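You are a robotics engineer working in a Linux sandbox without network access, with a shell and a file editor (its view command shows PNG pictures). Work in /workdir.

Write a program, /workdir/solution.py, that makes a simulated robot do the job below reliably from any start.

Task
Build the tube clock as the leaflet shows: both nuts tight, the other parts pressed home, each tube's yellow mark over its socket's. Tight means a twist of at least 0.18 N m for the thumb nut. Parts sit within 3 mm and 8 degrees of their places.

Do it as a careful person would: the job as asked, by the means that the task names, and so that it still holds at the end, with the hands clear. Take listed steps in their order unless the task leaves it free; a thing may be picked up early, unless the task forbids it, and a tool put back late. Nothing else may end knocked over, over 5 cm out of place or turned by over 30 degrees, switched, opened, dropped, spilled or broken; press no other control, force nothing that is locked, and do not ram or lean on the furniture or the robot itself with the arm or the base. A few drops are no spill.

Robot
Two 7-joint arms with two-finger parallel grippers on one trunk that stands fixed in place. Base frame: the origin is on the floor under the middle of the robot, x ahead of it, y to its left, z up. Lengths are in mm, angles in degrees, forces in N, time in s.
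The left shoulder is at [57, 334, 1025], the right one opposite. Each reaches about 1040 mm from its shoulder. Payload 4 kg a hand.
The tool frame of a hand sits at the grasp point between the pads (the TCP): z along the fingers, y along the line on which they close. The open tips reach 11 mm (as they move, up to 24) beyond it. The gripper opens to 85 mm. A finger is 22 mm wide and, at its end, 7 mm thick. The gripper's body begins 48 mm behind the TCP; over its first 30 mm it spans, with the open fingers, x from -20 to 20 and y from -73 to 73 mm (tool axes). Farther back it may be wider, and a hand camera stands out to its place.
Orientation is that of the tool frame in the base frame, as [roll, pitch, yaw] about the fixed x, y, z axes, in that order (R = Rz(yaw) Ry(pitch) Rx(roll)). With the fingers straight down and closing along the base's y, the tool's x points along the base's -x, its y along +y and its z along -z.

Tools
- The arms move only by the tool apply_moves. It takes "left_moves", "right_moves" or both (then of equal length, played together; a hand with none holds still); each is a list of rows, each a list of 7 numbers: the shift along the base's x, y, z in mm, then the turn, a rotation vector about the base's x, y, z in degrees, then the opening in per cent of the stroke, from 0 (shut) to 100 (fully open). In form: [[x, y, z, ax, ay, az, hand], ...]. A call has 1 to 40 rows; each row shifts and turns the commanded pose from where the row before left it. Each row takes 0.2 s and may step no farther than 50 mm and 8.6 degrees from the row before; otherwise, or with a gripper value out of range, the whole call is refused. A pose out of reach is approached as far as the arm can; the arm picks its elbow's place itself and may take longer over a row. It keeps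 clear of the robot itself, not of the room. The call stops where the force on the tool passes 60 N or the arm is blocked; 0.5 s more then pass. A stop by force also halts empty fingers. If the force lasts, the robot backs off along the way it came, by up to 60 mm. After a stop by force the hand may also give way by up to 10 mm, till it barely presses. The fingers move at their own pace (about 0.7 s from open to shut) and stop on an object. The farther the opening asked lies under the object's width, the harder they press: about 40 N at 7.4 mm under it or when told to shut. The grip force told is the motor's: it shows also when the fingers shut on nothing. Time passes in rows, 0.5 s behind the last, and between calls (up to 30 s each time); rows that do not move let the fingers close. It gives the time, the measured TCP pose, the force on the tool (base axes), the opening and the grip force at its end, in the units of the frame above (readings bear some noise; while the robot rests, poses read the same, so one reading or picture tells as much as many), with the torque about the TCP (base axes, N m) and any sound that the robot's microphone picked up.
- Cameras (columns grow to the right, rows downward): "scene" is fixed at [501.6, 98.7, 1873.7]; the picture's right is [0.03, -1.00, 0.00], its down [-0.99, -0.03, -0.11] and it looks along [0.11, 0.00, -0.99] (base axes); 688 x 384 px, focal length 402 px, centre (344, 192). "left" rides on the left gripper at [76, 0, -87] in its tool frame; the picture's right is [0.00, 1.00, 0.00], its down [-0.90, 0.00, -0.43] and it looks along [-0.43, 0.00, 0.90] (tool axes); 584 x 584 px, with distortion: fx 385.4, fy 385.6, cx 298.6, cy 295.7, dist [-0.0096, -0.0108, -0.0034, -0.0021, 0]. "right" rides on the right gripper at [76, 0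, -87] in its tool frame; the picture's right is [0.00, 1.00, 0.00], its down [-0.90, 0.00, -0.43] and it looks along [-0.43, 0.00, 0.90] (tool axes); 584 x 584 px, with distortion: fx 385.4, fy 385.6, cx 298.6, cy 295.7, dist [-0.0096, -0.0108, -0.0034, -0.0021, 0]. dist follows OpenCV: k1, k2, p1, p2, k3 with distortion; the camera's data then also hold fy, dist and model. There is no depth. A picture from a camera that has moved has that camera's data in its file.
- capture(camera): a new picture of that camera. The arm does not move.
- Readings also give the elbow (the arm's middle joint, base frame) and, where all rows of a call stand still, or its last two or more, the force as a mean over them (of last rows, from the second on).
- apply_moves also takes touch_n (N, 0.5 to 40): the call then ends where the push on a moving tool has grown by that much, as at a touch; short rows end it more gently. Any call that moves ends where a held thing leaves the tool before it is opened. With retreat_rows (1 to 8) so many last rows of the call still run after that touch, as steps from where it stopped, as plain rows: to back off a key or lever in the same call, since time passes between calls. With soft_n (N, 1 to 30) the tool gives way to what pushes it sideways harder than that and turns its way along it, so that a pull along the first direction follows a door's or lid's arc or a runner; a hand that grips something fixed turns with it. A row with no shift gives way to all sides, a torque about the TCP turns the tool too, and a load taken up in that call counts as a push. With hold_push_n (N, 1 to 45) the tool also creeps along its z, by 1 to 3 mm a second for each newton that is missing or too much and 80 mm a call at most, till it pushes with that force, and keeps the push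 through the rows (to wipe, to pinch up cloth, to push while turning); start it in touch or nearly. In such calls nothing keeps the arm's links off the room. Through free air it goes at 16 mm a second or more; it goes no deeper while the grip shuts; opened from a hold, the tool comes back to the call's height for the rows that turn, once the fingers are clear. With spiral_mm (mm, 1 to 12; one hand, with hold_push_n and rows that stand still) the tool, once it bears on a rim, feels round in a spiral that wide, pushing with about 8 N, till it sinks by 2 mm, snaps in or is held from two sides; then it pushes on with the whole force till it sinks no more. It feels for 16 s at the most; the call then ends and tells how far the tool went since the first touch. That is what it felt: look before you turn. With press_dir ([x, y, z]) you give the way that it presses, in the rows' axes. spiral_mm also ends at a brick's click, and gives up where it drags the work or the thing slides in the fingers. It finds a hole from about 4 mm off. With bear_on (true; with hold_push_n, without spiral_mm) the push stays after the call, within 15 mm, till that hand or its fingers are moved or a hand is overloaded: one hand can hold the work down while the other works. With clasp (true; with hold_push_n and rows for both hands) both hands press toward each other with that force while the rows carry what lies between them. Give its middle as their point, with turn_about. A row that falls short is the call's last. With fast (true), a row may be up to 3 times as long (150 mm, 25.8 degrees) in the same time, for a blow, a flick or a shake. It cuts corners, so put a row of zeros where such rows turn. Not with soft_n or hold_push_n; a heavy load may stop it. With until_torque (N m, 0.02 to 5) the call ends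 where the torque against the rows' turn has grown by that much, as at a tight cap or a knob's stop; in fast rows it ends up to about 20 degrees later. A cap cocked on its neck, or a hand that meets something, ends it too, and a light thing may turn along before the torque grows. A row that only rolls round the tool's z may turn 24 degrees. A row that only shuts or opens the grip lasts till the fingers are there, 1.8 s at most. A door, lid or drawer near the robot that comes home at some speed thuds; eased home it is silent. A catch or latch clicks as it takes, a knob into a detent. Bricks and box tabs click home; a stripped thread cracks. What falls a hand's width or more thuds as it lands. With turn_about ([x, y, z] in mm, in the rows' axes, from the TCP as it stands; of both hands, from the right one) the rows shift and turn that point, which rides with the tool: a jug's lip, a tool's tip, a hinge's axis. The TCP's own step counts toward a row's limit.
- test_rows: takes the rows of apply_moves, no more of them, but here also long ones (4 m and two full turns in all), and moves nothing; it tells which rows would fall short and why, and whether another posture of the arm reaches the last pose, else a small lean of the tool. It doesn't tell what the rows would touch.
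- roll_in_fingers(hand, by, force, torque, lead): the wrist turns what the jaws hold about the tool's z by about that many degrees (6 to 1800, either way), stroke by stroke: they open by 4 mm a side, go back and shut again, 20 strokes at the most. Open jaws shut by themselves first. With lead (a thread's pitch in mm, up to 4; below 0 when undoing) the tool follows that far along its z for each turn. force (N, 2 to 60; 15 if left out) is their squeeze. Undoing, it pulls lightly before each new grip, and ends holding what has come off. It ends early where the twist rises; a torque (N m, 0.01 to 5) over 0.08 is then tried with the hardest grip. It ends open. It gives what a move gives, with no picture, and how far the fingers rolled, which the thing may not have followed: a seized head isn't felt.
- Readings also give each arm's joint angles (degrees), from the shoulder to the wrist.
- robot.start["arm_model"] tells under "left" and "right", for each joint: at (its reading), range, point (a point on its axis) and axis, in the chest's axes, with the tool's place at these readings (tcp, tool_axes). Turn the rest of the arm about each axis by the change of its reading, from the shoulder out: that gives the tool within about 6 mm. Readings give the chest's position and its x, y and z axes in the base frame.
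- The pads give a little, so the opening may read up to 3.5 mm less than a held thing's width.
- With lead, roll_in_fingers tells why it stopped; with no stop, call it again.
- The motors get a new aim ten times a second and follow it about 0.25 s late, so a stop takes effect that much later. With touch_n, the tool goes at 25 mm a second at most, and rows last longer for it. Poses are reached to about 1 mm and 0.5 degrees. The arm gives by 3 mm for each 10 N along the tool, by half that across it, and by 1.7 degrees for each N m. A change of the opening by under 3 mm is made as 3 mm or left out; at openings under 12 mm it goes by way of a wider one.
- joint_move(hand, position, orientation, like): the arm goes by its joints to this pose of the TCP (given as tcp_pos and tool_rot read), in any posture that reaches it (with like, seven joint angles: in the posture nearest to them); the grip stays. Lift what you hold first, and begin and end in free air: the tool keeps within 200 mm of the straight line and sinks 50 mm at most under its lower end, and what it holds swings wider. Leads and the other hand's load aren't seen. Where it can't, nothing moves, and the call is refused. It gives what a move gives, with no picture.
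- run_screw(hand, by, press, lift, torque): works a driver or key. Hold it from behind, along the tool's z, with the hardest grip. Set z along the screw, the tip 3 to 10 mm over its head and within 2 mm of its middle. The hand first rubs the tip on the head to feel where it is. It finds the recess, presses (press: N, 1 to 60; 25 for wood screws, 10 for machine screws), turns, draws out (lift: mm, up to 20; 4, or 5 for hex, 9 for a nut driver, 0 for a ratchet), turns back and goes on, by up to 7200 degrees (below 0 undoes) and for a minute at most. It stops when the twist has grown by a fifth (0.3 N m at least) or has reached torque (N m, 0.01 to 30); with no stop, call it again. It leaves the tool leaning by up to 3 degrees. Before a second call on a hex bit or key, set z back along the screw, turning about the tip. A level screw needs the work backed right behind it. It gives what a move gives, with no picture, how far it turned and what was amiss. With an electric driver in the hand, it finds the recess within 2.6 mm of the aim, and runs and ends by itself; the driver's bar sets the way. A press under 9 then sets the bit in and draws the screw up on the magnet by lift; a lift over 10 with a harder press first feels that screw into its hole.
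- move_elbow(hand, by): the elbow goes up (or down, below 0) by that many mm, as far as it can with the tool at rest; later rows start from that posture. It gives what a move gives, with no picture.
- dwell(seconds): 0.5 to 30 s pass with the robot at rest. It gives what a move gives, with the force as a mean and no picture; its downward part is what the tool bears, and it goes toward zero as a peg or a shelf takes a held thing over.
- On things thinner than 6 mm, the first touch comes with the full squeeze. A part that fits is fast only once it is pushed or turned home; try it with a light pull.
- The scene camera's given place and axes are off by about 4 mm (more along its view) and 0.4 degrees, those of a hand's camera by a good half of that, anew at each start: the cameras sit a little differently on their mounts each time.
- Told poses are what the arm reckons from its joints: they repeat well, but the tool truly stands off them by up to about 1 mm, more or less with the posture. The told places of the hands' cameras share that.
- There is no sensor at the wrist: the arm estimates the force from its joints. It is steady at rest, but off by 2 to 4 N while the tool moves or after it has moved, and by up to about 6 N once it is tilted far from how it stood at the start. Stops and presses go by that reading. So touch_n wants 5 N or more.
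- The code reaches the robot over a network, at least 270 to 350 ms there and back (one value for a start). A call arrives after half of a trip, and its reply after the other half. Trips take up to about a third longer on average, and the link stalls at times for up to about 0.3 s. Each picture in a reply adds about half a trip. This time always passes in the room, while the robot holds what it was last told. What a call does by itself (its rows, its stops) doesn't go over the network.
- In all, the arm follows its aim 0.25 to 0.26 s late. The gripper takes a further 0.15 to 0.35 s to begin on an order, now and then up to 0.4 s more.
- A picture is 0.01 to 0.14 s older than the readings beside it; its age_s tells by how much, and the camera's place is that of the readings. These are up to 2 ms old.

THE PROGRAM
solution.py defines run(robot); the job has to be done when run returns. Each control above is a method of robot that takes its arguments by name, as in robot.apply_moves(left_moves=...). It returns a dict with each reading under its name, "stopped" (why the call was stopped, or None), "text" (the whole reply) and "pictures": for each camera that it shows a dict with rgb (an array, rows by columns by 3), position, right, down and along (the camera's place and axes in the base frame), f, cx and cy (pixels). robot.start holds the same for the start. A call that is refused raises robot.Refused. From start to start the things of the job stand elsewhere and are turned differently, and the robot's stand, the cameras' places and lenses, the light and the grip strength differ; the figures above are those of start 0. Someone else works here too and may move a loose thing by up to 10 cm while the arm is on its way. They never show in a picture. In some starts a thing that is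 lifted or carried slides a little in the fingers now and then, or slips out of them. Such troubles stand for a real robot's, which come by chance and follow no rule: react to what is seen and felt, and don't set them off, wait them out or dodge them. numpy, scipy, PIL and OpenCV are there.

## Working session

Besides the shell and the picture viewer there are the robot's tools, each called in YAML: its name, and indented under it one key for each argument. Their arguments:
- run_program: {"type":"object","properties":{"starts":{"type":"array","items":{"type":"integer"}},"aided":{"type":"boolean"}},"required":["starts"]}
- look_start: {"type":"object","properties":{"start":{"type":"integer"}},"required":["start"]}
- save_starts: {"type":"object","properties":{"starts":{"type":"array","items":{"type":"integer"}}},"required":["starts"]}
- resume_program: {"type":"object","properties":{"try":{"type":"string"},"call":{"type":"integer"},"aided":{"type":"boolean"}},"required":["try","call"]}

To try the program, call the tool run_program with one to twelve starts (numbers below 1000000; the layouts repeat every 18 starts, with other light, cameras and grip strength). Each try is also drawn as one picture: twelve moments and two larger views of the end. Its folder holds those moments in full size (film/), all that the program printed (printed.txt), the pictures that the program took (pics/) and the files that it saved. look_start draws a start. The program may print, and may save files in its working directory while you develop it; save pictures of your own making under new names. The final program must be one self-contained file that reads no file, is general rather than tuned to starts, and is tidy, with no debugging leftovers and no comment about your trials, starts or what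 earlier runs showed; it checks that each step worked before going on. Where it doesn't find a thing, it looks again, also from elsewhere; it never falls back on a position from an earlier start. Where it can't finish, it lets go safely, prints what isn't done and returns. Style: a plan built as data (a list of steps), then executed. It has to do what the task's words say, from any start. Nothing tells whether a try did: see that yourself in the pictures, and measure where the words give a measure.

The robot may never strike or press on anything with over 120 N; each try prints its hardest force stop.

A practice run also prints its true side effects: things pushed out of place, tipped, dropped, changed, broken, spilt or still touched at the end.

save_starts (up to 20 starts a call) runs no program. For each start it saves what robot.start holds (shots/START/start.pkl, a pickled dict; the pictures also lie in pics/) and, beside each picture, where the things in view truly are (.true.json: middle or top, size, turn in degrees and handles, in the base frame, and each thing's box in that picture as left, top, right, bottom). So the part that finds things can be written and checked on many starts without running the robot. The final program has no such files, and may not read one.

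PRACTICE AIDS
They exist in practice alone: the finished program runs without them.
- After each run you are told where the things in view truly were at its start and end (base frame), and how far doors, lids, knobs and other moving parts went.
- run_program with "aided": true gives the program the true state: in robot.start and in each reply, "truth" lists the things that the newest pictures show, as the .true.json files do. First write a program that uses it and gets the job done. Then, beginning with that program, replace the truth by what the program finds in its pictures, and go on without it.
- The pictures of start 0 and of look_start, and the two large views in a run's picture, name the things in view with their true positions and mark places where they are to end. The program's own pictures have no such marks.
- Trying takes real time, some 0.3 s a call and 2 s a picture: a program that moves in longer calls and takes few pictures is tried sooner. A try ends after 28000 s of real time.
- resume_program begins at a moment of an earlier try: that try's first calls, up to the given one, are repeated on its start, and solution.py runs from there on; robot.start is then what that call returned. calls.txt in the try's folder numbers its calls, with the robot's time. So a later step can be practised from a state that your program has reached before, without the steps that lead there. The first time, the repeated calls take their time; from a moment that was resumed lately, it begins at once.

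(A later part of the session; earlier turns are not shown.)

run_program:
  starts: [62,64,68,67,59,69]
  aided: true

```text
start 62: the program ran to its end; ended at 1913 s after 681 calls; force stops 0; side effects: none; picture: runs/031_start62/film.png
truly, at the start (base frame, mm): cover plate middle [717.0, -220.0, 776.0], turned -90.0 degrees; driver module middle [513.0, 51.0, 770.0], turned -34.0 degrees; timer module middle [539.0, -49.0, 769.0], turned 59.0 degrees; power module middle [647.0, -155.0, 773.0], turned 81.0 degrees; thumb nut middle [771.0, 10.0, 762.0], turned -22.0 degrees; setting knob middle [667.0, -358.0, 770.0], turned 82.0 degrees; colon lamp middle [562.0, 264.0, 793.0], turned -90.0 degrees; thumb nut middle [548.0, -246.0, 769.0], turned 167.0 degrees; setting knob middle [513.0, -328.0, 770.0], turned -94.0 degrees; colon lamp middle [632.0, 264.0, 793.0], turned -90.0 degrees; number tube middle [702.0, 236.0, 772.0], turned -58.0 degrees; number tube middle [698.0, 401.0, 772.0], turned 116.0 degrees; number tube middle [687.0, 341.0, 772.0], turned -129.0 degrees; number tube middle [571.0, 141.0, 772.0], turned -134.0 degrees; number tube middle [652.0, 213.0, 772.0], turned -61.0 degrees; number tube middle [754.0, 93.0, 772.0], turned -99.0 degrees
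truly, at the end (base frame, mm): cover plate middle [689.0, 50.0, 822.0], turned -90.0 degrees; driver module middle [689.0, 113.0, 802.0], turned -90.0 degrees; timer module middle [689.0, 50.0, 802.0], turned -90.0 degrees; power module middle [689.0, -13.0, 805.0], turned -90.0 degrees; thumb nut middle [689.0, -58.0, 832.0], turned -169.0 degrees; setting knob middle [689.0, 81.0, 835.0], turned 119.0 degrees; colon lamp middle [632.0, 94.0, 821.0], turned 76.0 degrees; thumb nut middle [689.0, 158.0, 832.0], turned -103.0 degrees; setting knob middle [689.0, 19.0, 835.0], turned -11.0 degrees; colon lamp middle [632.0, 6.0, 821.0], turned 136.0 degrees; number tube middle [632.0, 123.0, 829.0], turned -94.0 degrees; number tube middle [632.0, -24.0, 829.0], turned -92.0 degrees; number tube middle [632.0, 64.0, 829.0], turned -90.0 degrees; number tube middle [632.0, -53.0, 829.0], turned -91.0 degrees; number tube middle [632.0, 35.0, 829.0], turned -91.0 degrees; number tube middle [632.0, 152.0, 829.0], turned -89.0 degrees
ALL real 3936

start 64: the program ran to its end; ended at 2012 s after 737 calls; force stops 0; side effects: none; picture: runs/031_start64/film.png
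truly, at the start (base frame, mm): cover plate middle [767.0, -220.0, 776.0], turned -90.0 degrees; driver module middle [810.0, 47.0, 770.0], turned 104.0 degrees; timer module middle [563.0, -18.0, 769.0], turned 162.0 degrees; power module middle [558.0, -286.0, 773.0], turned -67.0 degrees; thumb nut middle [697.0, -273.0, 769.0], turned 64.0 degrees; setting knob middle [701.0, -397.0, 758.0], turned 11.0 degrees; colon lamp middle [612.0, 264.0, 793.0], turned -90.0 degrees; thumb nut middle [822.0, -35.0, 762.0], turned -72.0 degrees; setting knob middle [617.0, -310.0, 770.0], turned -31.0 degrees; colon lamp middle [682.0, 264.0, 793.0], turned -90.0 degrees; number tube middle [597.0, 183.0, 772.0], turned -107.0 degrees; number tube middle [654.0, 346.0, 772.0], turned -15.0 degrees; number tube middle [578.0, 434.0, 772.0], turned 142.0 degrees; number tube middle [759.0, 492.0, 760.0], turned -118.0 degrees; number tube middle [711.0, 327.0, 772.0], turned 173.0 degrees; number tube middle [680.0, 216.0, 772.0], turned -111.0 degrees
truly, at the end (base frame, mm): cover plate middle [711.0, 47.0, 822.0], turned -90.0 degrees; timer module middle [712.0, 48.0, 802.0], turned -90.0 degrees; thumb nut middle [713.0, 156.0, 832.0], turned -174.0 degrees; setting knob middle [712.0, 17.0, 835.0], turned -165.0 degrees; colon lamp middle [655.0, 4.0, 821.0], turned -144.0 degrees; thumb nut middle [711.0, -60.0, 832.0], turned 95.0 degrees; setting knob middle [712.0, 79.0, 835.0], turned -58.0 degrees; colon lamp middle [655.0, 92.0, 821.0], turned 39.0 degrees; number tube middle [655.0, 63.0, 829.0], turned -88.0 degrees; number tube middle [655.0, -25.0, 829.0], turned -93.0 degrees; number tube middle [655.0, 122.0, 829.0], turned -93.0 degrees; number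 tube middle [656.0, 151.0, 829.0], turned -89.0 degrees; number tube middle [655.0, -54.0, 829.0], turned -87.0 degrees; number tube middle [655.0, 34.0, 829.0], turned -93.0 degrees; blue press top middle [681.0, -443.0, 850.0], turned to 0.0 degrees (shut 0.0, open 20.0); gel bottle cap middle [681.0, -443.0, 836.0], turned 154.0 degrees
truly, parts that move: blue press top turns from 0 (shut) to 20 (open) degrees: 0 at the start, 0 to 0 on the way, 0 at the end
ALL real 4443

start 68: the program ran to its end; ended at 1709 s after 610 calls; force stops 0; side effects: none; picture: runs/031_start68/film.png
truly, at the start (base frame, mm): cover plate middle [717.0, -270.0, 776.0], turned -90.0 degrees; driver module middle [540.0, -200.0, 770.0], turned 9.0 degrees; timer module middle [530.0, -63.0, 769.0], turned 13.0 degrees; power module middle [650.0, -207.0, 773.0], turned -128.0 degrees; thumb nut middle [575.0, -156.0, 769.0], turned 0.0 degrees; setting knob middle [564.0, -409.0, 770.0], turned 15.0 degrees; colon lamp middle [562.0, 214.0, 793.0], turned -90.0 degrees; thumb nut middle [520.0, -291.0, 769.0], turned 166.0 degrees; setting knob middle [514.0, -366.0, 770.0], turned 99.0 degrees; colon lamp middle [632.0, 214.0, 793.0], turned -90.0 degrees; number tube middle [711.0, 162.0, 772.0], turned 175.0 degrees; number tube middle [730.0, 317.0, 772.0], turned -38.0 degrees; number tube middle [557.0, 143.0, 772.0], turned -179.0 degrees; number tube middle [598.0, 322.0, 772.0], turned 159.0 degrees; number tube middle [709.0, 241.0, 772.0], turned -73.0 degrees; number tube middle [580.0, 369.0, 784.0], turned -84.0 degrees
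truly, at the end (base frame, mm): cover plate middle [689.0, 1.0, 822.0], turned -91.0 degrees; driver module middle [689.0, 63.0, 802.0], turned -90.0 degrees; timer module middle [689.0, 0.0, 802.0], turned -90.0 degrees; power module middle [689.0, -63.0, 805.0], turned -90.0 degrees; thumb nut middle [689.0, 108.0, 832.0], turned 0.0 degrees; setting knob middle [689.0, -31.0, 835.0], turned 128.0 degrees; colon lamp middle [632.0, -44.0, 821.0], turned -170.0 degrees; thumb nut middle [689.0, -108.0, 832.0], turned -103.0 degrees; setting knob middle [689.0, 31.0, 835.0], turned -7.0 degrees; colon lamp middle [632.0, 44.0, 821.0], turned 112.0 degrees; number tube middle [632.0, -74.0, 829.0], turned -88.0 degrees; number tube middle [632.0, 73.0, 829.0], turned -90.0 degrees; number tube middle [632.0, 14.0, 829.0], turned -93.0 degrees; number tube middle [632.0, -103.0, 829.0], turned -92.0 degrees; number tube middle [632.0, 102.0, 829.0], turned -90.0 degrees; number tube middle [632.0, -15.0, 829.0], turned -87.0 degrees
ALL real 3778

start 67: the program ran to its end; ended at 1814 s after 649 calls; force stops 0; side effects: none; picture: runs/031_start67/film.png
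truly, at the start (base frame, mm): cover plate middle [717.0, -220.0, 776.0], turned -90.0 degrees; driver module middle [769.0, -51.0, 767.0], turned 35.0 degrees; timer module middle [533.0, -139.0, 769.0], turned 117.0 degrees; power module middle [514.0, -375.0, 767.0], turned 82.0 degrees; thumb nut middle [547.0, 5.0, 769.0], turned -144.0 degrees; setting knob middle [622.0, -180.0, 770.0], turned -172.0 degrees; colon lamp middle [562.0, 264.0, 793.0], turned -90.0 degrees; thumb nut middle [750.0, 33.0, 769.0], turned -150.0 degrees; setting knob middle [659.0, -316.0, 770.0], turned 38.0 degrees; colon lamp middle [632.0, 264.0, 793.0], turned -90.0 degrees; number tube middle [692.0, 445.0, 772.0], turned -53.0 degrees; number tube middle [691.0, 223.0, 772.0], turned -180.0 degrees; number tube middle [592.0, 388.0, 772.0], turned 0.0 degrees; number tube middle [735.0, 318.0, 772.0], turned 106.0 degrees; number tube middle [519.0, 77.0, 772.0], turned -179.0 degrees; number tube middle [700.0, 341.0, 772.0], turned 91.0 degrees
truly, at the end (base frame, mm): cover plate middle [690.0, 51.0, 822.0], turned -90.0 degrees; driver module middle [689.0, 114.0, 802.0], turned -89.0 degrees; timer module middle [689.0, 51.0, 802.0], turned -90.0 degrees; power module middle [689.0, -12.0, 805.0], turned -89.0 degrees; thumb nut middle [689.0, 159.0, 832.0], turned 88.0 degrees; setting knob middle [689.0, 82.0, 835.0], turned 65.0 degrees; colon lamp middle [632.0, 94.0, 821.0], turned 91.0 degrees; thumb nut middle [690.0, -57.0, 832.0], turned -81.0 degrees; setting knob middle [689.0, 20.0, 835.0], turned 3.0 degrees; colon lamp middle [632.0, 6.0, 821.0], turned 27.0 degrees; number tube middle [632.0, 124.0, 829.0], turned -93.0 degrees; number tube middle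 [632.0, 65.0, 829.0], turned -91.0 degrees; number tube middle [633.0, -52.0, 829.0], turned -88.0 degrees; number tube middle [632.0, -23.0, 829.0], turned -88.0 degrees; number tube middle [632.0, 153.0, 829.0], turned -88.0 degrees; number tube middle [632.0, 36.0, 829.0], turned -86.0 degrees
truly, parts that move: blue press top turns from 0 (shut) to 20 (open) degrees: 0 at the start, 0 to 0 on the way, 0 at the end
ALL real 3885

start 59: the program ran to its end; ended at 2057 s after 785 calls; force stops 0; side effects: none; picture: runs/031_start59/film.png
truly, at the start (base frame, mm): cover plate middle [767.0, -220.0, 776.0], turned -90.0 degrees; driver module middle [583.0, -3.0, 770.0], turned 46.0 degrees; timer module middle [674.0, -140.0, 769.0], turned -106.0 degrees; power module middle [655.0, -384.0, 759.0], turned 25.0 degrees; thumb nut middle [560.0, -274.0, 769.0], turned -137.0 degrees; setting knob middle [636.0, -261.0, 770.0], turned 139.0 degrees; colon lamp middle [612.0, 264.0, 793.0], turned -90.0 degrees; thumb nut middle [574.0, -155.0, 769.0], turned 25.0 degrees; setting knob middle [626.0, -187.0, 770.0], turned 70.0 degrees; colon lamp middle [682.0, 264.0, 793.0], turned -90.0 degrees; number tube middle [790.0, 305.0, 772.0], turned -149.0 degrees; number tube middle [715.0, 296.0, 772.0], turned 3.0 degrees; number tube middle [822.0, 196.0, 767.0], turned -8.0 degrees; number tube middle [740.0, 238.0, 772.0], turned 5.0 degrees; number tube middle [584.0, 136.0, 772.0], turned -105.0 degrees; number tube middle [809.0, 476.0, 766.0], turned 39.0 degrees
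truly, at the end (base frame, mm): cover plate middle [710.0, 48.0, 822.0], turned -90.0 degrees; driver module middle [712.0, 112.0, 802.0], turned -90.0 degrees; timer module middle [711.0, 49.0, 802.0], turned -90.0 degrees; power module middle [711.0, -14.0, 805.0], turned -90.0 degrees; thumb nut middle [711.0, -59.0, 832.0], turned 68.0 degrees; setting knob middle [711.0, 80.0, 835.0], turned 179.0 degrees; colon lamp middle [654.0, 5.0, 821.0], turned -109.0 degrees; thumb nut middle [712.0, 157.0, 832.0], turned 38.0 degrees; setting knob middle [711.0, 18.0, 835.0], turned -166.0 degrees; colon lamp middle [655.0, 93.0, 821.0], turned -60.0 degrees; number tube middle [655.0, 122.0, 829.0], turned -87.0 degrees; number tube middle [654.0, 34.0, 829.0], turned -90.0 degrees; number tube middle [654.0, -54.0, 829.0], turned -91.0 degrees; number tube middle [654.0, 63.0, 829.0], turned -88.0 degrees; number tube middle [655.0, 151.0, 829.0], turned -90.0 degrees; number tube middle [654.0, -25.0, 829.0], turned -87.0 degrees
ALL real 4531

start 69: the program ran to its end; ended at 2193 s after 800 calls; force stops 0; side effects: none; picture: runs/031_start69/film.png
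truly, at the start (base frame, mm): cover plate middle [717.0, -170.0, 776.0], turned -90.0 degrees; driver module middle [557.0, -278.0, 770.0], turned -1.0 degrees; timer module middle [662.0, -161.0, 769.0], turned 15.0 degrees; power module middle [603.0, -247.0, 773.0], turned 0.0 degrees; thumb nut middle [614.0, -154.0, 769.0], turned -107.0 degrees; setting knob middle [568.0, 6.0, 770.0], turned 174.0 degrees; colon lamp middle [562.0, 314.0, 793.0], turned -90.0 degrees; thumb nut middle [774.0, 103.0, 759.0], turned -67.0 degrees; setting knob middle [531.0, -192.0, 770.0], turned 37.0 degrees; colon lamp middle [632.0, 314.0, 793.0], turned -90.0 degrees; number tube middle [518.0, 396.0, 772.0], turned -128.0 degrees; number tube middle [693.0, 484.0, 772.0], turned -109.0 degrees; number tube middle [748.0, 388.0, 772.0], turned 106.0 degrees; number tube middle [571.0, 245.0, 772.0], turned -57.0 degrees; number tube middle [667.0, 317.0, 772.0], turned -11.0 degrees; number tube middle [648.0, 262.0, 772.0], turned -99.0 degrees
truly, at the end (base frame, mm): cover plate middle [690.0, 99.0, 822.0], turned -90.0 degrees; timer module middle [689.0, 100.0, 802.0], turned -90.0 degrees; power module middle [689.0, 37.0, 805.0], turned -90.0 degrees; thumb nut middle [690.0, 208.0, 832.0], turned -132.0 degrees; setting knob middle [689.0, 69.0, 835.0], turned 93.0 degrees; colon lamp middle [632.0, 56.0, 821.0], turned -174.0 degrees; thumb nut middle [689.0, -8.0, 832.0], turned 27.0 degrees; setting knob middle [689.0, 131.0, 835.0], turned -1.0 degrees; colon lamp middle [633.0, 144.0, 821.0], turned 106.0 degrees; number tube middle [632.0, 115.0, 829.0], turned -91.0 degrees; number tube middle [633.0, 174.0, 829.0], turned -94.0 degrees; number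 tube middle [632.0, 27.0, 829.0], turned -93.0 degrees; number tube middle [632.0, 86.0, 829.0], turned -93.0 degrees; number tube middle [632.0, -2.0, 829.0], turned -92.0 degrees; number tube middle [633.0, 203.0, 829.0], turned -88.0 degrees; blue press top middle [631.0, -393.0, 850.0], turned to 0.0 degrees (shut 0.0, open 20.0)
truly, parts that move: blue press top turns from 0 (shut) to 20 (open) degrees: 0 at the start, 0 to 0 on the way, 0 at the end
ALL real 4729
```

```bash
cd /workdir; cat dev/troubles.sh; bash dev/troubles.sh 031; grep -h "way " runs/031_start*/log.txt | grep '#' | head -30; grep -il "leant\|blocked" runs/031_start*/log.txt
```

```text
# troubles.sh RUN: troubles per try
for d in $(ls -d runs/$1_start* | sort -V); do echo "-- $d grip $(grep -oE ' w [0-9.]+ [0-9]{2} ' $d/log.txt | awk '{print $3}' | sort | uniq -c | sort -rn | head -1 | awk '{print $2}')"; awk '/^[0-9]+ /{n=$1} /^  # [a-z ]+( [0-9])?: /{sub(/^  # /,""); if($0==last){c++} else {if(last)printf "%s%s\n",(c?" x" c+1:""),""; printf "  %s %s",n,substr($0,1,90); c=0}; last=$0} END{if(last)print (c?" x" c+1:"")}' $d/log.txt; done
-- runs/031_start59 grip 32
  155 power module: no power is to be seen
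  340 knob 1: the knob isn't where it was
-- runs/031_start62 grip 26
  91 power module: the power isn't where it was
-- runs/031_start64 grip 28
  498 tube 2: the tube has shifted in the fingers
-- runs/031_start67 grip 40
  375 tube 1: the tube has shifted in the fingers
-- runs/031_start68 grip 22
  391 tube 3: the tube isn't where it was
-- runs/031_start69 grip 29
  289 thumb nut 2: the nut can't be made out
  533 tube 2: the tube has shifted in the fingers x2
  655 tube 4: the tube has shifted in the fingers
  730 tube 5: the tube has shifted in the fingers
  # way lamp [682. 264. 793.] 0.1 0.1
  # way lamp [612. 264. 793.] 0.1 0.1
  # way tube [740. 239. 773.] 9.7 9.7
  # way tube [583. 137. 772.] 4.0 4.0
  # way tube [822. 195. 771.] 22.1 23.0
  # way knob [ 625. -186.  772.] 0.9 0.9
  # way nut [ 573. -154.  770.] inf inf
  # way lamp [562. 264. 793.] 0.0 0.0
  # way lamp [632. 263. 793.] 0.0 0.0
  # way tube [702. 236. 772.] 4.6 4.6
  # way tube [571. 140. 773.] 8.2 8.3
  # way tube [754.  92. 773.] 6.1 25.9
  # way tube [652. 212. 772.] 4.9 4.9
  # way nut [771.  10. 762.] 11.0 11.0
  # way lamp [681. 264. 792.] 0.1 0.1
  # way lamp [611. 264. 792.] 0.1 0.1
  # way tube [679. 216. 773.] 6.8 6.8
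  # way tube [597. 183. 773.] 4.6 4.6
  # way nut [822. -34. 761.] inf inf
  # way lamp [562. 263. 793.] 0.0 0.0
  # way lamp [632. 263. 793.] 0.0 0.0
  # way tube [691. 222. 773.] 5.2 5.2
  # way tube [518.  77. 774.] 4.0 4.0
  # way knob [ 621. -179.  772.] 0.7 0.7
  # way nut [748.  33. 772.] 5.2 7.5
  # way nut [546.   6. 771.] 0.1 0.1
  # way lamp [562. 213. 793.] 0.0 0.0
  # way lamp [632. 213. 793.] 0.0 0.0
  # way tube [557. 143. 771.] 4.2 4.6
  # way tube [711. 161. 773.] 11.2 11.2
```

```bash
cd /workdir; ls runs/031_start62 | grep -v "^c[0-9]\|^o[0-9]\|^s[0-9]" ; head -c 1200 runs/031_start62/calls.txt; echo; cat runs/031_start62/printed.txt | head; ls runs/031_start62/pics | head; ls runs/031_start62/pics | wc -l; df -h /workdir | tail -1; du -sh runs
```

```text
calls.txt
film
film.png
log.txt
notes.pk
pics
printed.txt
solution.py
start.pkl
1 5.3 s apply_moves
2 10.9 s apply_moves
3 12.6 s apply_moves
4 12.9 s capture
5 14.7 s apply_moves
6 15.1 s capture
7 16.9 s apply_moves
8 17.2 s capture
9 19.0 s apply_moves
10 19.5 s capture
11 21.6 s apply_moves
12 22.0 s capture
13 23.8 s apply_moves
14 24.1 s capture
15 26.0 s apply_moves
16 26.3 s capture
17 28.1 s apply_moves
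18 28.5 s capture
19 32.7 s apply_moves
20 34.4 s apply_moves
21 34.8 s capture
22 36.6 s apply_moves
23 37.0 s capture
24 39.0 s apply_moves
25 39.3 s capture
26 41.2 s apply_moves
27 41.5 s capture
28 43.6 s apply_moves
29 43.9 s capture
30 46.5 s apply_moves
31 46.9 s capture
32 48.8 s apply_moves
33 49.2 s capture
34 51.1 s apply_moves
35 51.6 s capture
36 85.8 s apply_moves
37 86.2 s capture
38 88.7 s apply_moves
39 89.1 s capture
40 91.8 s apply_moves
41 94.4 s apply_moves
42 96.1 s apply_moves
43 97.8 s apply_moves
44 98.2 s capture
45 102.7 s apply_moves
46 107.6 s apply_moves
47 107.9 s capture
48 108.8 s capture
49 111.1 s apply_moves
50 111.7 s capture
51 112.6 s capture
52 114.8 s apply_moves
53 115.2 s capture
54 116.0 s capture
55 120.8 s apply_moves
56 122.5 s apply_moves
57 124.8 s apply_moves
58 126.5 s apply_moves
59 126.8 s capture
6
ALL real 3936
000_left.json
000_left.png
000_right.json
000_right.png
000_scene.json
000_scene.png
006_right.json
006_right.png
008_right.json
008_right.png
518
/dev/vda        252G   33G   49G  41% /
25G	runs
```

```bash
cd /workdir; grep -h "== end" runs/030_start*/log.txt | cut -c1-160; grep -h "== state" runs/031_start69/log.txt; cat dev/brief.sh; bash dev/brief.sh 031_start69 "state.*tube 2" "state.*tube 3" | cut -c1-200 | head -120
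```

```text
== end [] real 3295
== end [] real 3478
== end ["tube 4 Abort('troubles')"] real 4033
== end [] real 3776
== end ["thumb nut 2 Abort('troubles')", "tube 6 Abort('troubles')"] real 2870
== end ["thumb nut 2 Abort('troubles')"] real 3829
== end [] real 3524
== end ["tube 6 Abort('troubles')"] real 3657
== end ["tube 5 Abort('troubles')", "tube 6 Abort('troubles')"] real 3580
== state 35 survey real 288
== state 82 timer module real 513
== state 130 power module real 693
== state 157 room round the base real 786
== state 178 cover plate real 877
== state 205 thumb nut 1 real 1003
== state 256 thumb nut 2 real 1734
== state 355 knob 1 real 2653
== state 382 knob 2 real 2771
== state 408 lamp 1 real 2878
== state 434 lamp 2 real 2988
== state 460 tube 1 real 3103
== state 508 tube 2 real 3324
== state 588 tube 3 real 3734
== state 629 tube 4 real 3949
== state 704 tube 5 real 4253
== state 751 tube 6 real 4473
# brief.sh RUN [from-pattern] [to-pattern]: log without plain moves
awk -v a="${2:-== state}" -v b="${3:-ZZZZ}" '$0~a{on=1} on&&$0~b{exit} on' runs/$1*/log.txt | grep -v -E '^[0-9]+ apply [lr] \[' | cut -c1-${W:-190}
== state 508 tube 2 real 3324
  pick 5.0 left tilt 1 w 20.2 gape 16.0 flaw 0.0 0s
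  pick 7.3 left tilt 30 w 20.2 gape 10.0 flaw 0.3 0s
  pick 5.8 left tilt 15 w 20.2 gape 16.0 flaw 0.0 0s
  pick 7.3 left tilt 29 w 20.2 gape 16.0 flaw 0.3 0s
  pick 16.8 left tilt 1 w 70.0 gape 16.0 flaw 3.0 1s
  locate 510 tube 8 [-0.5 -0.6 -0.9  7.6 -0.4 -3.5] 0.99 err [-0.3  1.8  0.6] tilt 91/90 yaw -109.0/-104 1s
  pick 5.0 left tilt 0 w 20.2 gape 16.0 flaw 0.0 0s
  locate 512 tube 8 [ 0.2  0.7 -0.4  5.3 -1.8  3.5] 0.93 err [-0.5  0.4 -0.2] tilt 91/91 yaw -109.0/-101 1s
  pick 5.0 left tilt 1 w 20.2 gape 16.0 flaw 0.0 0s
514 apply l touch_n=8 [713.8, 479.6, 789.0] F [1.3, 0.1, -1.9] M [-0.05, 0.35, 0.12] w 36.4 0 J [8, 49, -8, 68, 28] t 1527
  grasp [517] [-0.1 -0.1 -0.1 -0.  -0.2 -0.2] 0.58 err [ 0.3 -0.2  0.1] tilt 91/91 yaw -109.0/-101 0s
  move pass
  grasp [521, 522] [-0.5  0.   0.4 -0.   0.9 -0.3] 0.62 err [ 0.1 -0.2  0.2] tilt 39/38 yaw 64.0/-44 1s
524 apply r touch_n=8 [559.8, -161.0, 983.8] F [0.5, -1.9, 0.6] M [0.07, -0.21, 0.34] w 34.0 0 J [-46, 101, 2, 36, 134] t 1549
  grasp [528, 529] [ 0.3 -0.1  2.3  0.1  0.4  0. ] 0.66 err [ 0.5 -1.3 -0.2] tilt 39/38 yaw 64.0/-44 1s
  move seat
  post True az -45 dip 22 far 230
  base 534 [-0.5 -1.1  0.2 -0.1] 0.82 [662.6  99.  762.1] []
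  watch 535 [-0.3 -0.9  0.3 -0.1  0.   0. ]
  grasp [534, 535] [ -0.   -0.   -0.5  28.5  -0.1 -69.4] 0.79 err [-0.4 -0.9 -0.6] tilt 1/0 yaw 4.0/-15 1s
  # tube 2: the tube has shifted in the fingers
  move pass
  grasp [541, 542] [ 0.9  0.2  0.6 -0.2  1.1 -0. ] 0.74 err [-0.5 -0.   0.6] tilt 51/52 yaw -6.0/-26 2s
544 apply l touch_n=8 [565.8, -22.7, 870.2] F [0.6, 0.9, -0.5] M [-0.25, 0.36, 0.15] w 36.0 0 J [-23, 73, -12, 55, 57] t 1599
  grasp [548, 549] [ 0.6 -0.1  0.5  0.   0.6  0.1] 0.63 err [0.  0.  0.1] tilt 51/51 yaw -6.0/-26 1s
  move pass
  grasp [555, 556] [-0.2  0.1  0.2 -0.2 -0.4 -0.6] 0.71 err [ 0.1  0.3 -1. ] tilt 27/28 yaw -35.0/-55 1s
558 apply r touch_n=8 [574.9, 33.2, 928.8] F [-0.5, -3.0, -1.3] M [0.61, -0.14, 0.16] w 34.4 0 J [-50, 67, -8, 60, 108] t 1625
  grasp [562, 563] [-0.8 -0.2  0.4  0.3 -0.5  0.1] 0.67 err [-0.   0.1 -1.8] tilt 27/27 yaw -35.0/-55 1s
  move seat
  post True az -45 dip 22 far 230
  base 568 [-0.  -0.2 -0.   0. ] 0.74 [662.6  98.8 762.1] []
  watch 569 [-0.6 -1.2  0.1 -0.1 -0.   0.1]
  grasp [568, 569] [  0.7  -0.3  -0.8   8.8   0.4 -19.5] 0.83 err [-0.5 -0.8  0.1] tilt 0/0 yaw -71.0/-69 1s
  # tube 2: the tube has shifted in the fingers
  move seat
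  post True az -45 dip 21 far 265
  base 574 [ 0.2 -0.   0.  -0.1] 0.75 [662.8  98.8 762.1] []
  watch 575 [-0.2 -1.   0.3 -0.1  0.   0. ]
  grasp [574, 575] [ 0.   0.1 -0.  -0.3 -0.1  0.5] 0.87 err [-0.2 -1.2  0.1] tilt 0/0 yaw -92.0/-91 2s
576 apply r touch_n=10 [629.8, 164.5, 871.5] F [0.9, 0.2, -0.7] M [-0.01, -0.03, 0.3] w 18.8 29 J [-16, 52, 3, 52, 31] t 1672
  base 577 [-0.1 -0.   0.  -0. ] 0.74 [662.7  98.8 762.1] []
  watch 578 [-0.1 -1.   0.8 -0.1  0.1  0. ]
  grasp [577, 578] [ 0.1 -0.  -0.2  0.7  0.1 -1.6] 0.84 err [-1.  -1.2 -0.3] tilt 0/0 yaw -92.0/-88 1s
579 apply r touch_n=10 [628.7, 166.0, 864.2] F [0.4, -0.6, -1.3] M [0.2, -0.08, 0.35] w 18.8 29 J [-15, 53, 3, 50, 29] t 1677
  base 580 [0.  0.1 0.  0. ] 0.75 [662.7  98.9 762.1] []
  watch 581 [-0.2 -1.2  0.8 -0.1  0.2  0.1]
  grasp [580, 581] [-0.1  0.1  0.2  0.2 -0.1 -0.9] 0.81 err [-0.3 -0.4 -0.3] tilt 1/1 yaw -94.0/-89 1s
582 apply r touch_n=7 [629.0, 166.1, 854.1] F [1.3, -0.5, 1.3] M [0.18, -0.05, 0.41] w 18.8 29 J [-15, 54, 3, 48, 28] t 1684
    > stopped in row 16 (right hand): TOUCH
  # touch [ 0.3  0.8  0.3 -0.   0.   0. ]
583 apply r hold_push_n=32 press_dir=[0, 0, -1] [629.4, 166.8, 852.8] F [-8.2, -8.9, 23.4] M [0.26, 0.09, 0.45] w 18.8 29 J [-15, 55, 2, 47, 29] t 1686
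    > heard: snap
  # pushed -0.9
  base 586 [ 0.   0.2  0.  -0.1] 0.71 [662.7  99.1 762.1] []
  watch 587 [ 0.1 -0.7  0.9 -0.1  0.2  0. ]
  # confirm [ 0.   0.2 -0.1  0.2 -0.1 -0.2] 0.82 -3.0 27.0 True
```

```bash
cd /workdir; bash dev/brief.sh 031_start69 "state.*nut 1" "state.*knob 1" | cut -c1-170 | head -150
```

```text
== state 205 thumb nut 1 real 1003
  pick 4.5 right tilt 3 w 25.6 gape 16.0 flaw 0.0 0s
  pick 18.4 left tilt 8 w 25.6 gape 16.0 flaw 1.2 0s
  locate 207 nut 8 [  2.5  -0.1  -0.1  -7.9  -8.1 -93. ] 1.13 err [-0.8 -0.6  0.4] tilt 0/0 0s
  pick 4.5 right tilt 0 w 25.6 gape 16.0 flaw 0.0 0s
  locate 209 nut 8 [ 0.  -0.  -0.1 -0.  -0.1 -1. ] 1.03 err [-0.8 -0.6  0.4] tilt 0/0 1s
  pick 4.5 right tilt 0 w 25.6 gape 16.0 flaw 0.0 0s
211 apply r touch_n=8 [613.3, -154.2, 789.0] F [-0.6, -1.4, 1.6] M [0.28, -0.02, 0.27] w 41.2 0 J [-44, 75, 42, 62, -45] t 465
  grasp [214] [ 0.2  0.   0.1  0.   0.1 -0. ] 0.81 err [-1.2 -0.  -0. ] tilt 1/0 0s
  move lay down
  pick 0.7 left tilt 0 w 25.6 gape 16.0 flaw 0.0 0s
  pick 0.7 left tilt 0 w 25.6 gape 16.0 flaw 0.0 0s
  pick 0.7 left tilt 0 w 25.6 gape 16.0 flaw 0.0 0s
  pick 0.7 left tilt 0 w 25.6 gape 16.0 flaw 0.0 0s
  pick 0.7 left tilt 0 w 25.6 gape 16.0 flaw 0.0 0s
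  pick 0.7 left tilt 0 w 25.6 gape 16.0 flaw 0.0 0s
  pick 0.7 left tilt 0 w 25.6 gape 16.0 flaw 0.0 0s
  pick 0.7 left tilt 0 w 25.6 gape 16.0 flaw 0.0 0s
  grasp [216] [ 0.   0.   0.   0.   0.1 -0. ] 0.73 err [-0.9 -0.4  0.7] tilt 1/0 0s
217 apply r touch_n=8 [646.5, -92.0, 794.3] F [-0.2, -2.0, 0.8] M [0.4, -0.14, 0.25] w 25.2 29 J [-46, 59, 44, 71, -31] t 474
218 apply r touch_n=5 [646.9, -92.0, 789.0] F [-0.7, -0.7, 1.5] M [0.09, -0.2, 0.27] w 25.2 29 J [-46, 59, 44, 70, -31] t 476
    > stopped in row 7 (right hand): TOUCH
  locate 224 nut 135 [  0.6  -0.3  -0.2  -0.    0.  -14.6] 1.12 err [-0.4 -0.3  0.3] tilt 0/0 5s
  pick 22.9 left tilt 8 w 25.6 gape 16.0 flaw 1.2 0s
  pick 0.7 left tilt 0 w 25.6 gape 16.0 flaw 0.0 0s
  locate 227 nut 8 [ 0.   0.9  0.1 -0.   0.  -0.7] 1.05 err [-0.3  0.5  0.5] tilt 0/0 0s
  pick 0.7 left tilt 0 w 25.6 gape 16.0 flaw 0.0 0s
  locate 229 nut 8 [ 0.2 -0.  -0.1 -0.   0.  -6.6] 0.91 err [-0.2  0.5  0.4] tilt 0/0 1s
  pick 0.8 left tilt 0 w 25.6 gape 16.0 flaw 0.0 0s
231 apply l touch_n=8 [646.4, -92.1, 787.9] F [0.8, 0.6, -0.1] M [-0.13, 0.26, 0.17] w 42.0 0 J [-28, 19, 28, 86, 116] t 505
  grasp [234] [-0.2 -0.1 -0.1 -0.1  0.1  0. ] 0.74 err [ 0.7  0.3 -0.3] tilt 1/0 0s
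  move seat
  post True az 120 dip 33 far 268
  base 237 [ 0.6  0.1 -0.4  0. ] 0.9 [663.3 100.2 761.9] []
  watch 238 [ 1.   1.1 -0.7 -0.   0.1  0. ]
  grasp [237, 238] [ 0.7  0.  -0.5 -0.1  2.6  0. ] 0.73 err [-0.6  0.7 -0.6] tilt 2/3 0s
239 apply l touch_n=10 [688.2, 207.7, 873.3] F [1.6, 0.6, -1.1] M [0.07, 0.45, -0.04] w 26.0 30 J [-35, 57, 31, 72, 143] t 521
  base 240 [-0.  -0.2 -0.1 -0. ] 0.82 [663.3 100.  761.9] []
  watch 241 [ 0.9  0.8 -0.9 -0.   0.1 -0. ]
  grasp [240, 241] [-0.1  0.   0.2 -0.1  0.3  0. ] 0.75 err [ 0.3 -0.2 -0.2] tilt 2/0 0s
242 apply l touch_n=10 [688.4, 207.5, 867.0] F [-0.3, 0.1, -1.6] M [0.13, 0.19, 0.0] w 26.0 29 J [-34, 58, 31, 71, 142] t 524
  base 243 [ 0.1  0.2  0.  -0. ] 0.83 [663.4 100.1 761.9] []
  watch 244 [ 1.1  0.9 -0.8 -0.   0.1 -0. ]
  grasp [243, 244] [-0.1  0.   0.  -0.1 -0.3  0. ] 0.77 err [-0.1  0.   0.2] tilt 3/0 0s
245 apply l touch_n=7 [688.2, 207.6, 856.5] F [0.3, 0.4, -1.4] M [-0.05, 0.24, 0.18] w 25.6 29 J [-34, 58, 31, 70, 142] t 530
    > stopped in row 17 (left hand): TOUCH
  # touch [-0.4 -0.5  6.5  0.   0.1 -0.1]
247 roll_ l force=20 by=1800 lead=1.0 torque=0.27 [688.5, 207.8, 854.0] F [0.4, 1.0, -1.2] M [-0.22, 0.3, 0.03] w 39.2 0 J [-38, 58, 34, 71, 161] t 593
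    > fingers rolled: 740.0
    > strokes: 5
  # rolled 740.0 6.1
248 apply l touch_n=10 [688.7, 208.1, 853.0] F [-0.1, 1.5, -1.1] M [-0.31, 0.28, 0.03] w 39.2 0 J [-38, 58, 34, 71, 161] t 594
249 roll_ l force=20 by=1800 lead=1.0 torque=0.27 [689.3, 207.6, 851.0] F [0.0, 1.1, -1.1] M [-0.28, 0.17, -0.1] w 38.0 0 J [-38, 58, 34, 70, 162] t 654
    > fingers rolled: 720.0
    > strokes: 5
  # rolled 720.0 3.1
250 apply l touch_n=10 [689.2, 207.5, 853.6] F [0.0, 1.3, -1.7] M [-0.32, 0.13, -0.16] w 38.0 0 J [-39, 58, 34, 70, 162] t 655
251 roll_ l force=20 by=1800 lead=1.0 torque=0.27 [689.1, 208.5, 850.4] F [0.0, 0.3, -1.0] M [-0.14, 0.23, -0.09] w 38.0 0 J [-39, 58, 34, 70, 162] t 715
    > fingers rolled: 720.0
    > strokes: 5
  # rolled 720.0 2.5
252 apply l touch_n=10 [688.9, 208.4, 852.7] F [0.6, 0.3, -1.7] M [-0.15, 0.34, -0.11] w 38.0 0 J [-39, 58, 34, 70, 162] t 716
253 roll_ l force=20 by=1800 lead=1.0 torque=0.27 [688.9, 208.2, 852.9] F [0.3, -0.7, -0.6] M [0.01, 0.15, -0.05] w 38.4 0 J [-4, 58, 2, 66, 17] t 738
    > fingers rolled: 11.0
    > strokes: 2
    > stopped: the twist at the wrist rose to the torque asked for
  # rolled 11.0 5.0
  base 256 [0.1 0.2 0.  0.1] 0.88 [663.5 100.3 761.9] []
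  watch LOST
  # confirm [-0.2 -0.1 -0.3 -0.7 -0.3 -0.2] 0.9 True
== state 256 thumb nut 2 real 1734
  pick 19.1 left tilt 8 w 25.6 gape 16.0 flaw 1.2 0s
  locate 258 nut 8 [ 0.6  0.7 -2.6  0.  -4.1 -9.5] 1.16 err [-0.3  0.  -1.9] tilt 24/24 1s
  pick 18.1 left tilt 6 w 25.6 gape 6.0 flaw 0.3 0s
  locate 260 nut 8 [ 0.2 -0.3  0.3 10.9 -0.6 30. ] 1.17 err [-0.3 -0.1 -1.5] tilt 24/23 1s
  pick inf 0s
  locate 264 nut 135 [ 0.1  0.8  1.2  0.8  2.  -6.6] 1.05 err [ 0.   0.3 -0.4] tilt 24/25 8s
  pick 16.6 left tilt 5 w 25.6 gape 16.0 flaw 0.3 0s
  locate 266 nut 8 [-0.5 -0.8 -2.1 -3.7  1.7  2.5] 1.11 err [-0.3  0.1 -2.6] tilt 24/27 1s
  pick inf 0s
  locate 270 nut 135 [ 0.2  0.2  2.5 -3.1 -1.  -7.6] 1.03 err [-0.1  0.2 -0.1] tilt 24/26 11s
  pick 24.8 left tilt 21 w 25.6 gape 16.0 flaw 1.2 0s
  locate 272 nut 8 [-0.7 -0.4 -0.7 -3.2  2.4 -2.9] 1.05 err [-0.5 -0.1 -1. ] tilt 24/29 1s
  pick inf 0s
  locate 276 nut 135 [  0.4   1.    1.4  -1.   -1.7 -12.4] 1.02 err [-0.3  0.3  0.6] tilt 24/27 12s
  pick 18.2 left tilt 18 w 25.6 gape 16.0 flaw 0.0 0s
  locate 278 nut 8 [ 0.3 -0.5 -3.5 -1.8 -1.6  0.1] 1.09 err [-0.1  0.1 -2.8] tilt 24/26 1s
  pick inf 0s
  locate 282 nut 135 [  0.3   0.3   2.4  -7.1   0.2 -17. ] 1.08 err [ 0.2  0.2 -0.5] tilt 24/26 6s
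  pick 18.2 left tilt 19 w 25.6 gape 16.0 flaw 0.0 0s
  locate 284 nut 8 [-1.2 -0.3  0.2  9.6  4.2 21.4] 1.08 err [-0.6  0.1 -0.6] tilt 24/30 1s
  pick inf 0s
  locate 288 nut 135 [ 1.   0.5 -0.5 -2.3 -3.3 -8.7] 1.05 err [-0.   0.3 -0.9] tilt 24/27 7s
  pick 18.2 left tilt 18 w 25.6 gape 16.0 flaw 0.0 0s
  locate 290 nut 8 [ 0.2 -0.3 -1.1 -1.2 -1.2  1.8] 1.08 err [ 0.   0.3 -1.8] tilt 24/26 1s
  pick inf 0s
  # thumb nut 2: the nut can't be made out
  pick inf 0s
  locate 297 nut 135 [-0.1  0.   2.  13.7  1.  28.6] 1.09 err [-0.1  0.3  0.1] tilt 24/26 8s
  pick inf 0s
  pick inf 0s
  pick 25.7 left tilt 21 w 25.6 gape 16.0 flaw 1.2 0s
299 apply l touch_n=8 [770.0, 72.7, 776.6] F [0.2, 0.6, -0.7] M [-0.17, 0.2, -0.01] w 0.0 24 J [2, 44, 4, 55, -24] t 868
300 apply l touch_n=10 [769.9, 123.1, 777.5] F [0.2, 0.3, -0.9] M [-0.04, 0.22, -0.07] w 0.0 24 J [2, 51, 4, 50, -20] t 871
  locate 306 nut 135 [   6.2   -4.9   -2.6  -27.8  -15.5 -126.2] 0.92 err [-0.1  0.1  0.3] tilt 0/0 9s
  pick 15.3 left tilt 7 w 25.6 gape 16.0 flaw 0.0 0s
  locate 308 nut 8 [ 0.2 -0.1  0.1 -0.   0.   8.9] 1.28 err [0.1 0.1 0.4] tilt 0/0 1s
  pick 6.4 left tilt 7 w 25.6 gape 16.0 flaw 0.0 0s
  locate 310 nut 8 [ 0.  -0.1 -0.3 -0.  -0.  -0.7] 0.95 err [ 0.1 -0.   0.1] tilt 0/0 2s
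  pick 7.7 left tilt 8 w 25.6 gape 6.0 flaw 0.0 0s
312 apply l touch_n=8 [774.4, 147.9, 777.5] F [0.2, -0.2, -2.1] M [-0.01, 0.15, 0.02] w 31.2 0 J [0, 36, 2, 67, -13] t 899
  grasp [315] [-0.3 -0.  -0.1  0.   0.1 -0. ] 0.79 err [-0.1  0.4 -0.9] tilt 1/0 0s
  move lay down
  pick 0.7 right tilt 0 w 25.6 gape 16.0 flaw 0.0 0s
  pick 0.7 right tilt 0 w 25.6 gape 16.0 flaw 0.0 0s
  pick 0.7 right tilt 0 w 25.6 gape 16.0 flaw 0.0 0s
  pick 0.7 right tilt 0 w 25.6 gape 16.0 flaw 0.0 0s
  pick 0.7 right tilt 0 w 25.6 gape 16.0 flaw 0.0 0s
  pick 0.7 right tilt 0 w 25.6 gape 16.0 flaw 0.0 0s
  pick 0.7 right tilt 0 w 25.6 gape 16.0 flaw 0.0 0s
  pick 0.7 right tilt 0 w 25.6 gape 16.0 flaw 0.0 0s
  grasp [317] [ 0.   0.   0.1  0.   0.1 -0. ] 0.54 err [-0.   0.5 -0.7] tilt 1/0 0s
318 apply l touch_n=8 [548.9, 77.2, 796.9] F [0.8, -0.3, -1.9] M [0.0, 0.27, 0.05] w 25.6 29 J [-15, 90, 10, 40, 27] t 913
319 apply l touch_n=5 [549.5, 76.9, 789.8] F [-0.1, 0.9, 1.8] M [-0.13, 0.32, -0.01] w 25.6 28 J [-15, 90, 11, 39, 27] t 915
  locate 325 nut 135 [ 0.4 -0.4 -0.3  0.  -0.  -0.2] 1.14 err [-0.6  0.6  0.2] tilt 0/0 9s
  pick 0.7 right tilt 0 w 25.6 gape 16.0 flaw 0.0 0s
  locate 328 nut 8 [-0.3 -0.9  0.2 -0.   0.  -3.3] 1.18 err [-0.9 -0.3  0.4] tilt 0/0 1s
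  pick 0.7 right tilt 0 w 25.6 gape 16.0 flaw 0.0 0s
  locate 330 nut 8 [-0.1 -0.1 -0.   0.   0.   0.1] 0.95 err [-0.9 -0.4  0.4] tilt 0/0 2s
  pick 0.7 right tilt 0 w 25.6 gape 16.0 flaw 0.0 1s
332 apply r touch_n=8 [549.9, 75.4, 786.7] F [-0.5, -0.2, 0.6] M [0.08, -0.2, 0.19] w 41.2 0 J [-51, 59, 49, 72, -8] t 952
  grasp [335] [-0.2 -0.1 -0.1 -0.   0.1 -0. ] 0.84 err [-0.6 -0.7  0.8] tilt 1/0 0s
  move seat
  post True az -105 dip 33 far 268
  base 338 [-0.4  0.2  0.1 -0. ] 0.88 [663.1 100.5 762.1] []
  watch 339 [ 0.3  0.5  1.  -0.  -0.  -0. ]
  grasp [338, 339] [-0.5  0.1  0.4 -0.1 -0.6 -0. ] 0.89 err [-0.3  0.2  0.1] tilt 0/1 1s
340 apply r touch_n=10 [688.8, -8.0, 871.2] F [-1.1, -0.5, 1.1] M [0.17, -0.24, 0.22] w 24.8 29 J [-25, 19, 24, 92, -142] t 969
  base 341 [-0.1 -0.  -0.  -0. ] 0.87 [663.  100.5 762.1] []
  watch 342 [ 0.3  0.5  1.  -0.   0.  -0. ]
  grasp [341, 342] [-0.1  0.   0.1 -0.2  0.3 -0. ] 0.85 err [0.1 0.2 0.3] tilt 0/0 1s
343 apply r touch_n=10 [689.0, -7.2, 865.9] F [-2.3, 0.0, -1.3] M [0.08, -0.37, 0.15] w 24.8 29 J [-25, 20, 24, 92, -142] t 973
  base 344 [-0.  0. -0.  0.] 0.9 [662.9 100.5 762.1] []
  watch 345 [ 0.1  0.6  1.  -0.  -0.  -0. ]
  grasp [344, 345] [ 0.3  0.  -0.3 -0.1  0.5 -0. ] 0.87 err [-0.1  0.   0.5] tilt 0/1 0s
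346 apply r touch_n=7 [689.0, -8.0, 856.1] F [1.4, 0.0, 2.7] M [0.25, 0.02, 0.27] w 24.8 29 J [-25, 24, 24, 88, -143] t 979
    > stopped in row 15 (right hand): TOUCH
  # touch [ 0.2 -0.1  6.4 -0.1  0.  -0. ]
348 roll_ r force=20 by=1800 lead=1.0 torque=0.27 [689.2, -7.9, 854.0] F [0.9, 0.3, -1.6] M [0.03, -0.02, 0.14] w 38.0 0 J [12, 23, -11, 89, -145] t 1055
    > fingers rolled: 910.0
```

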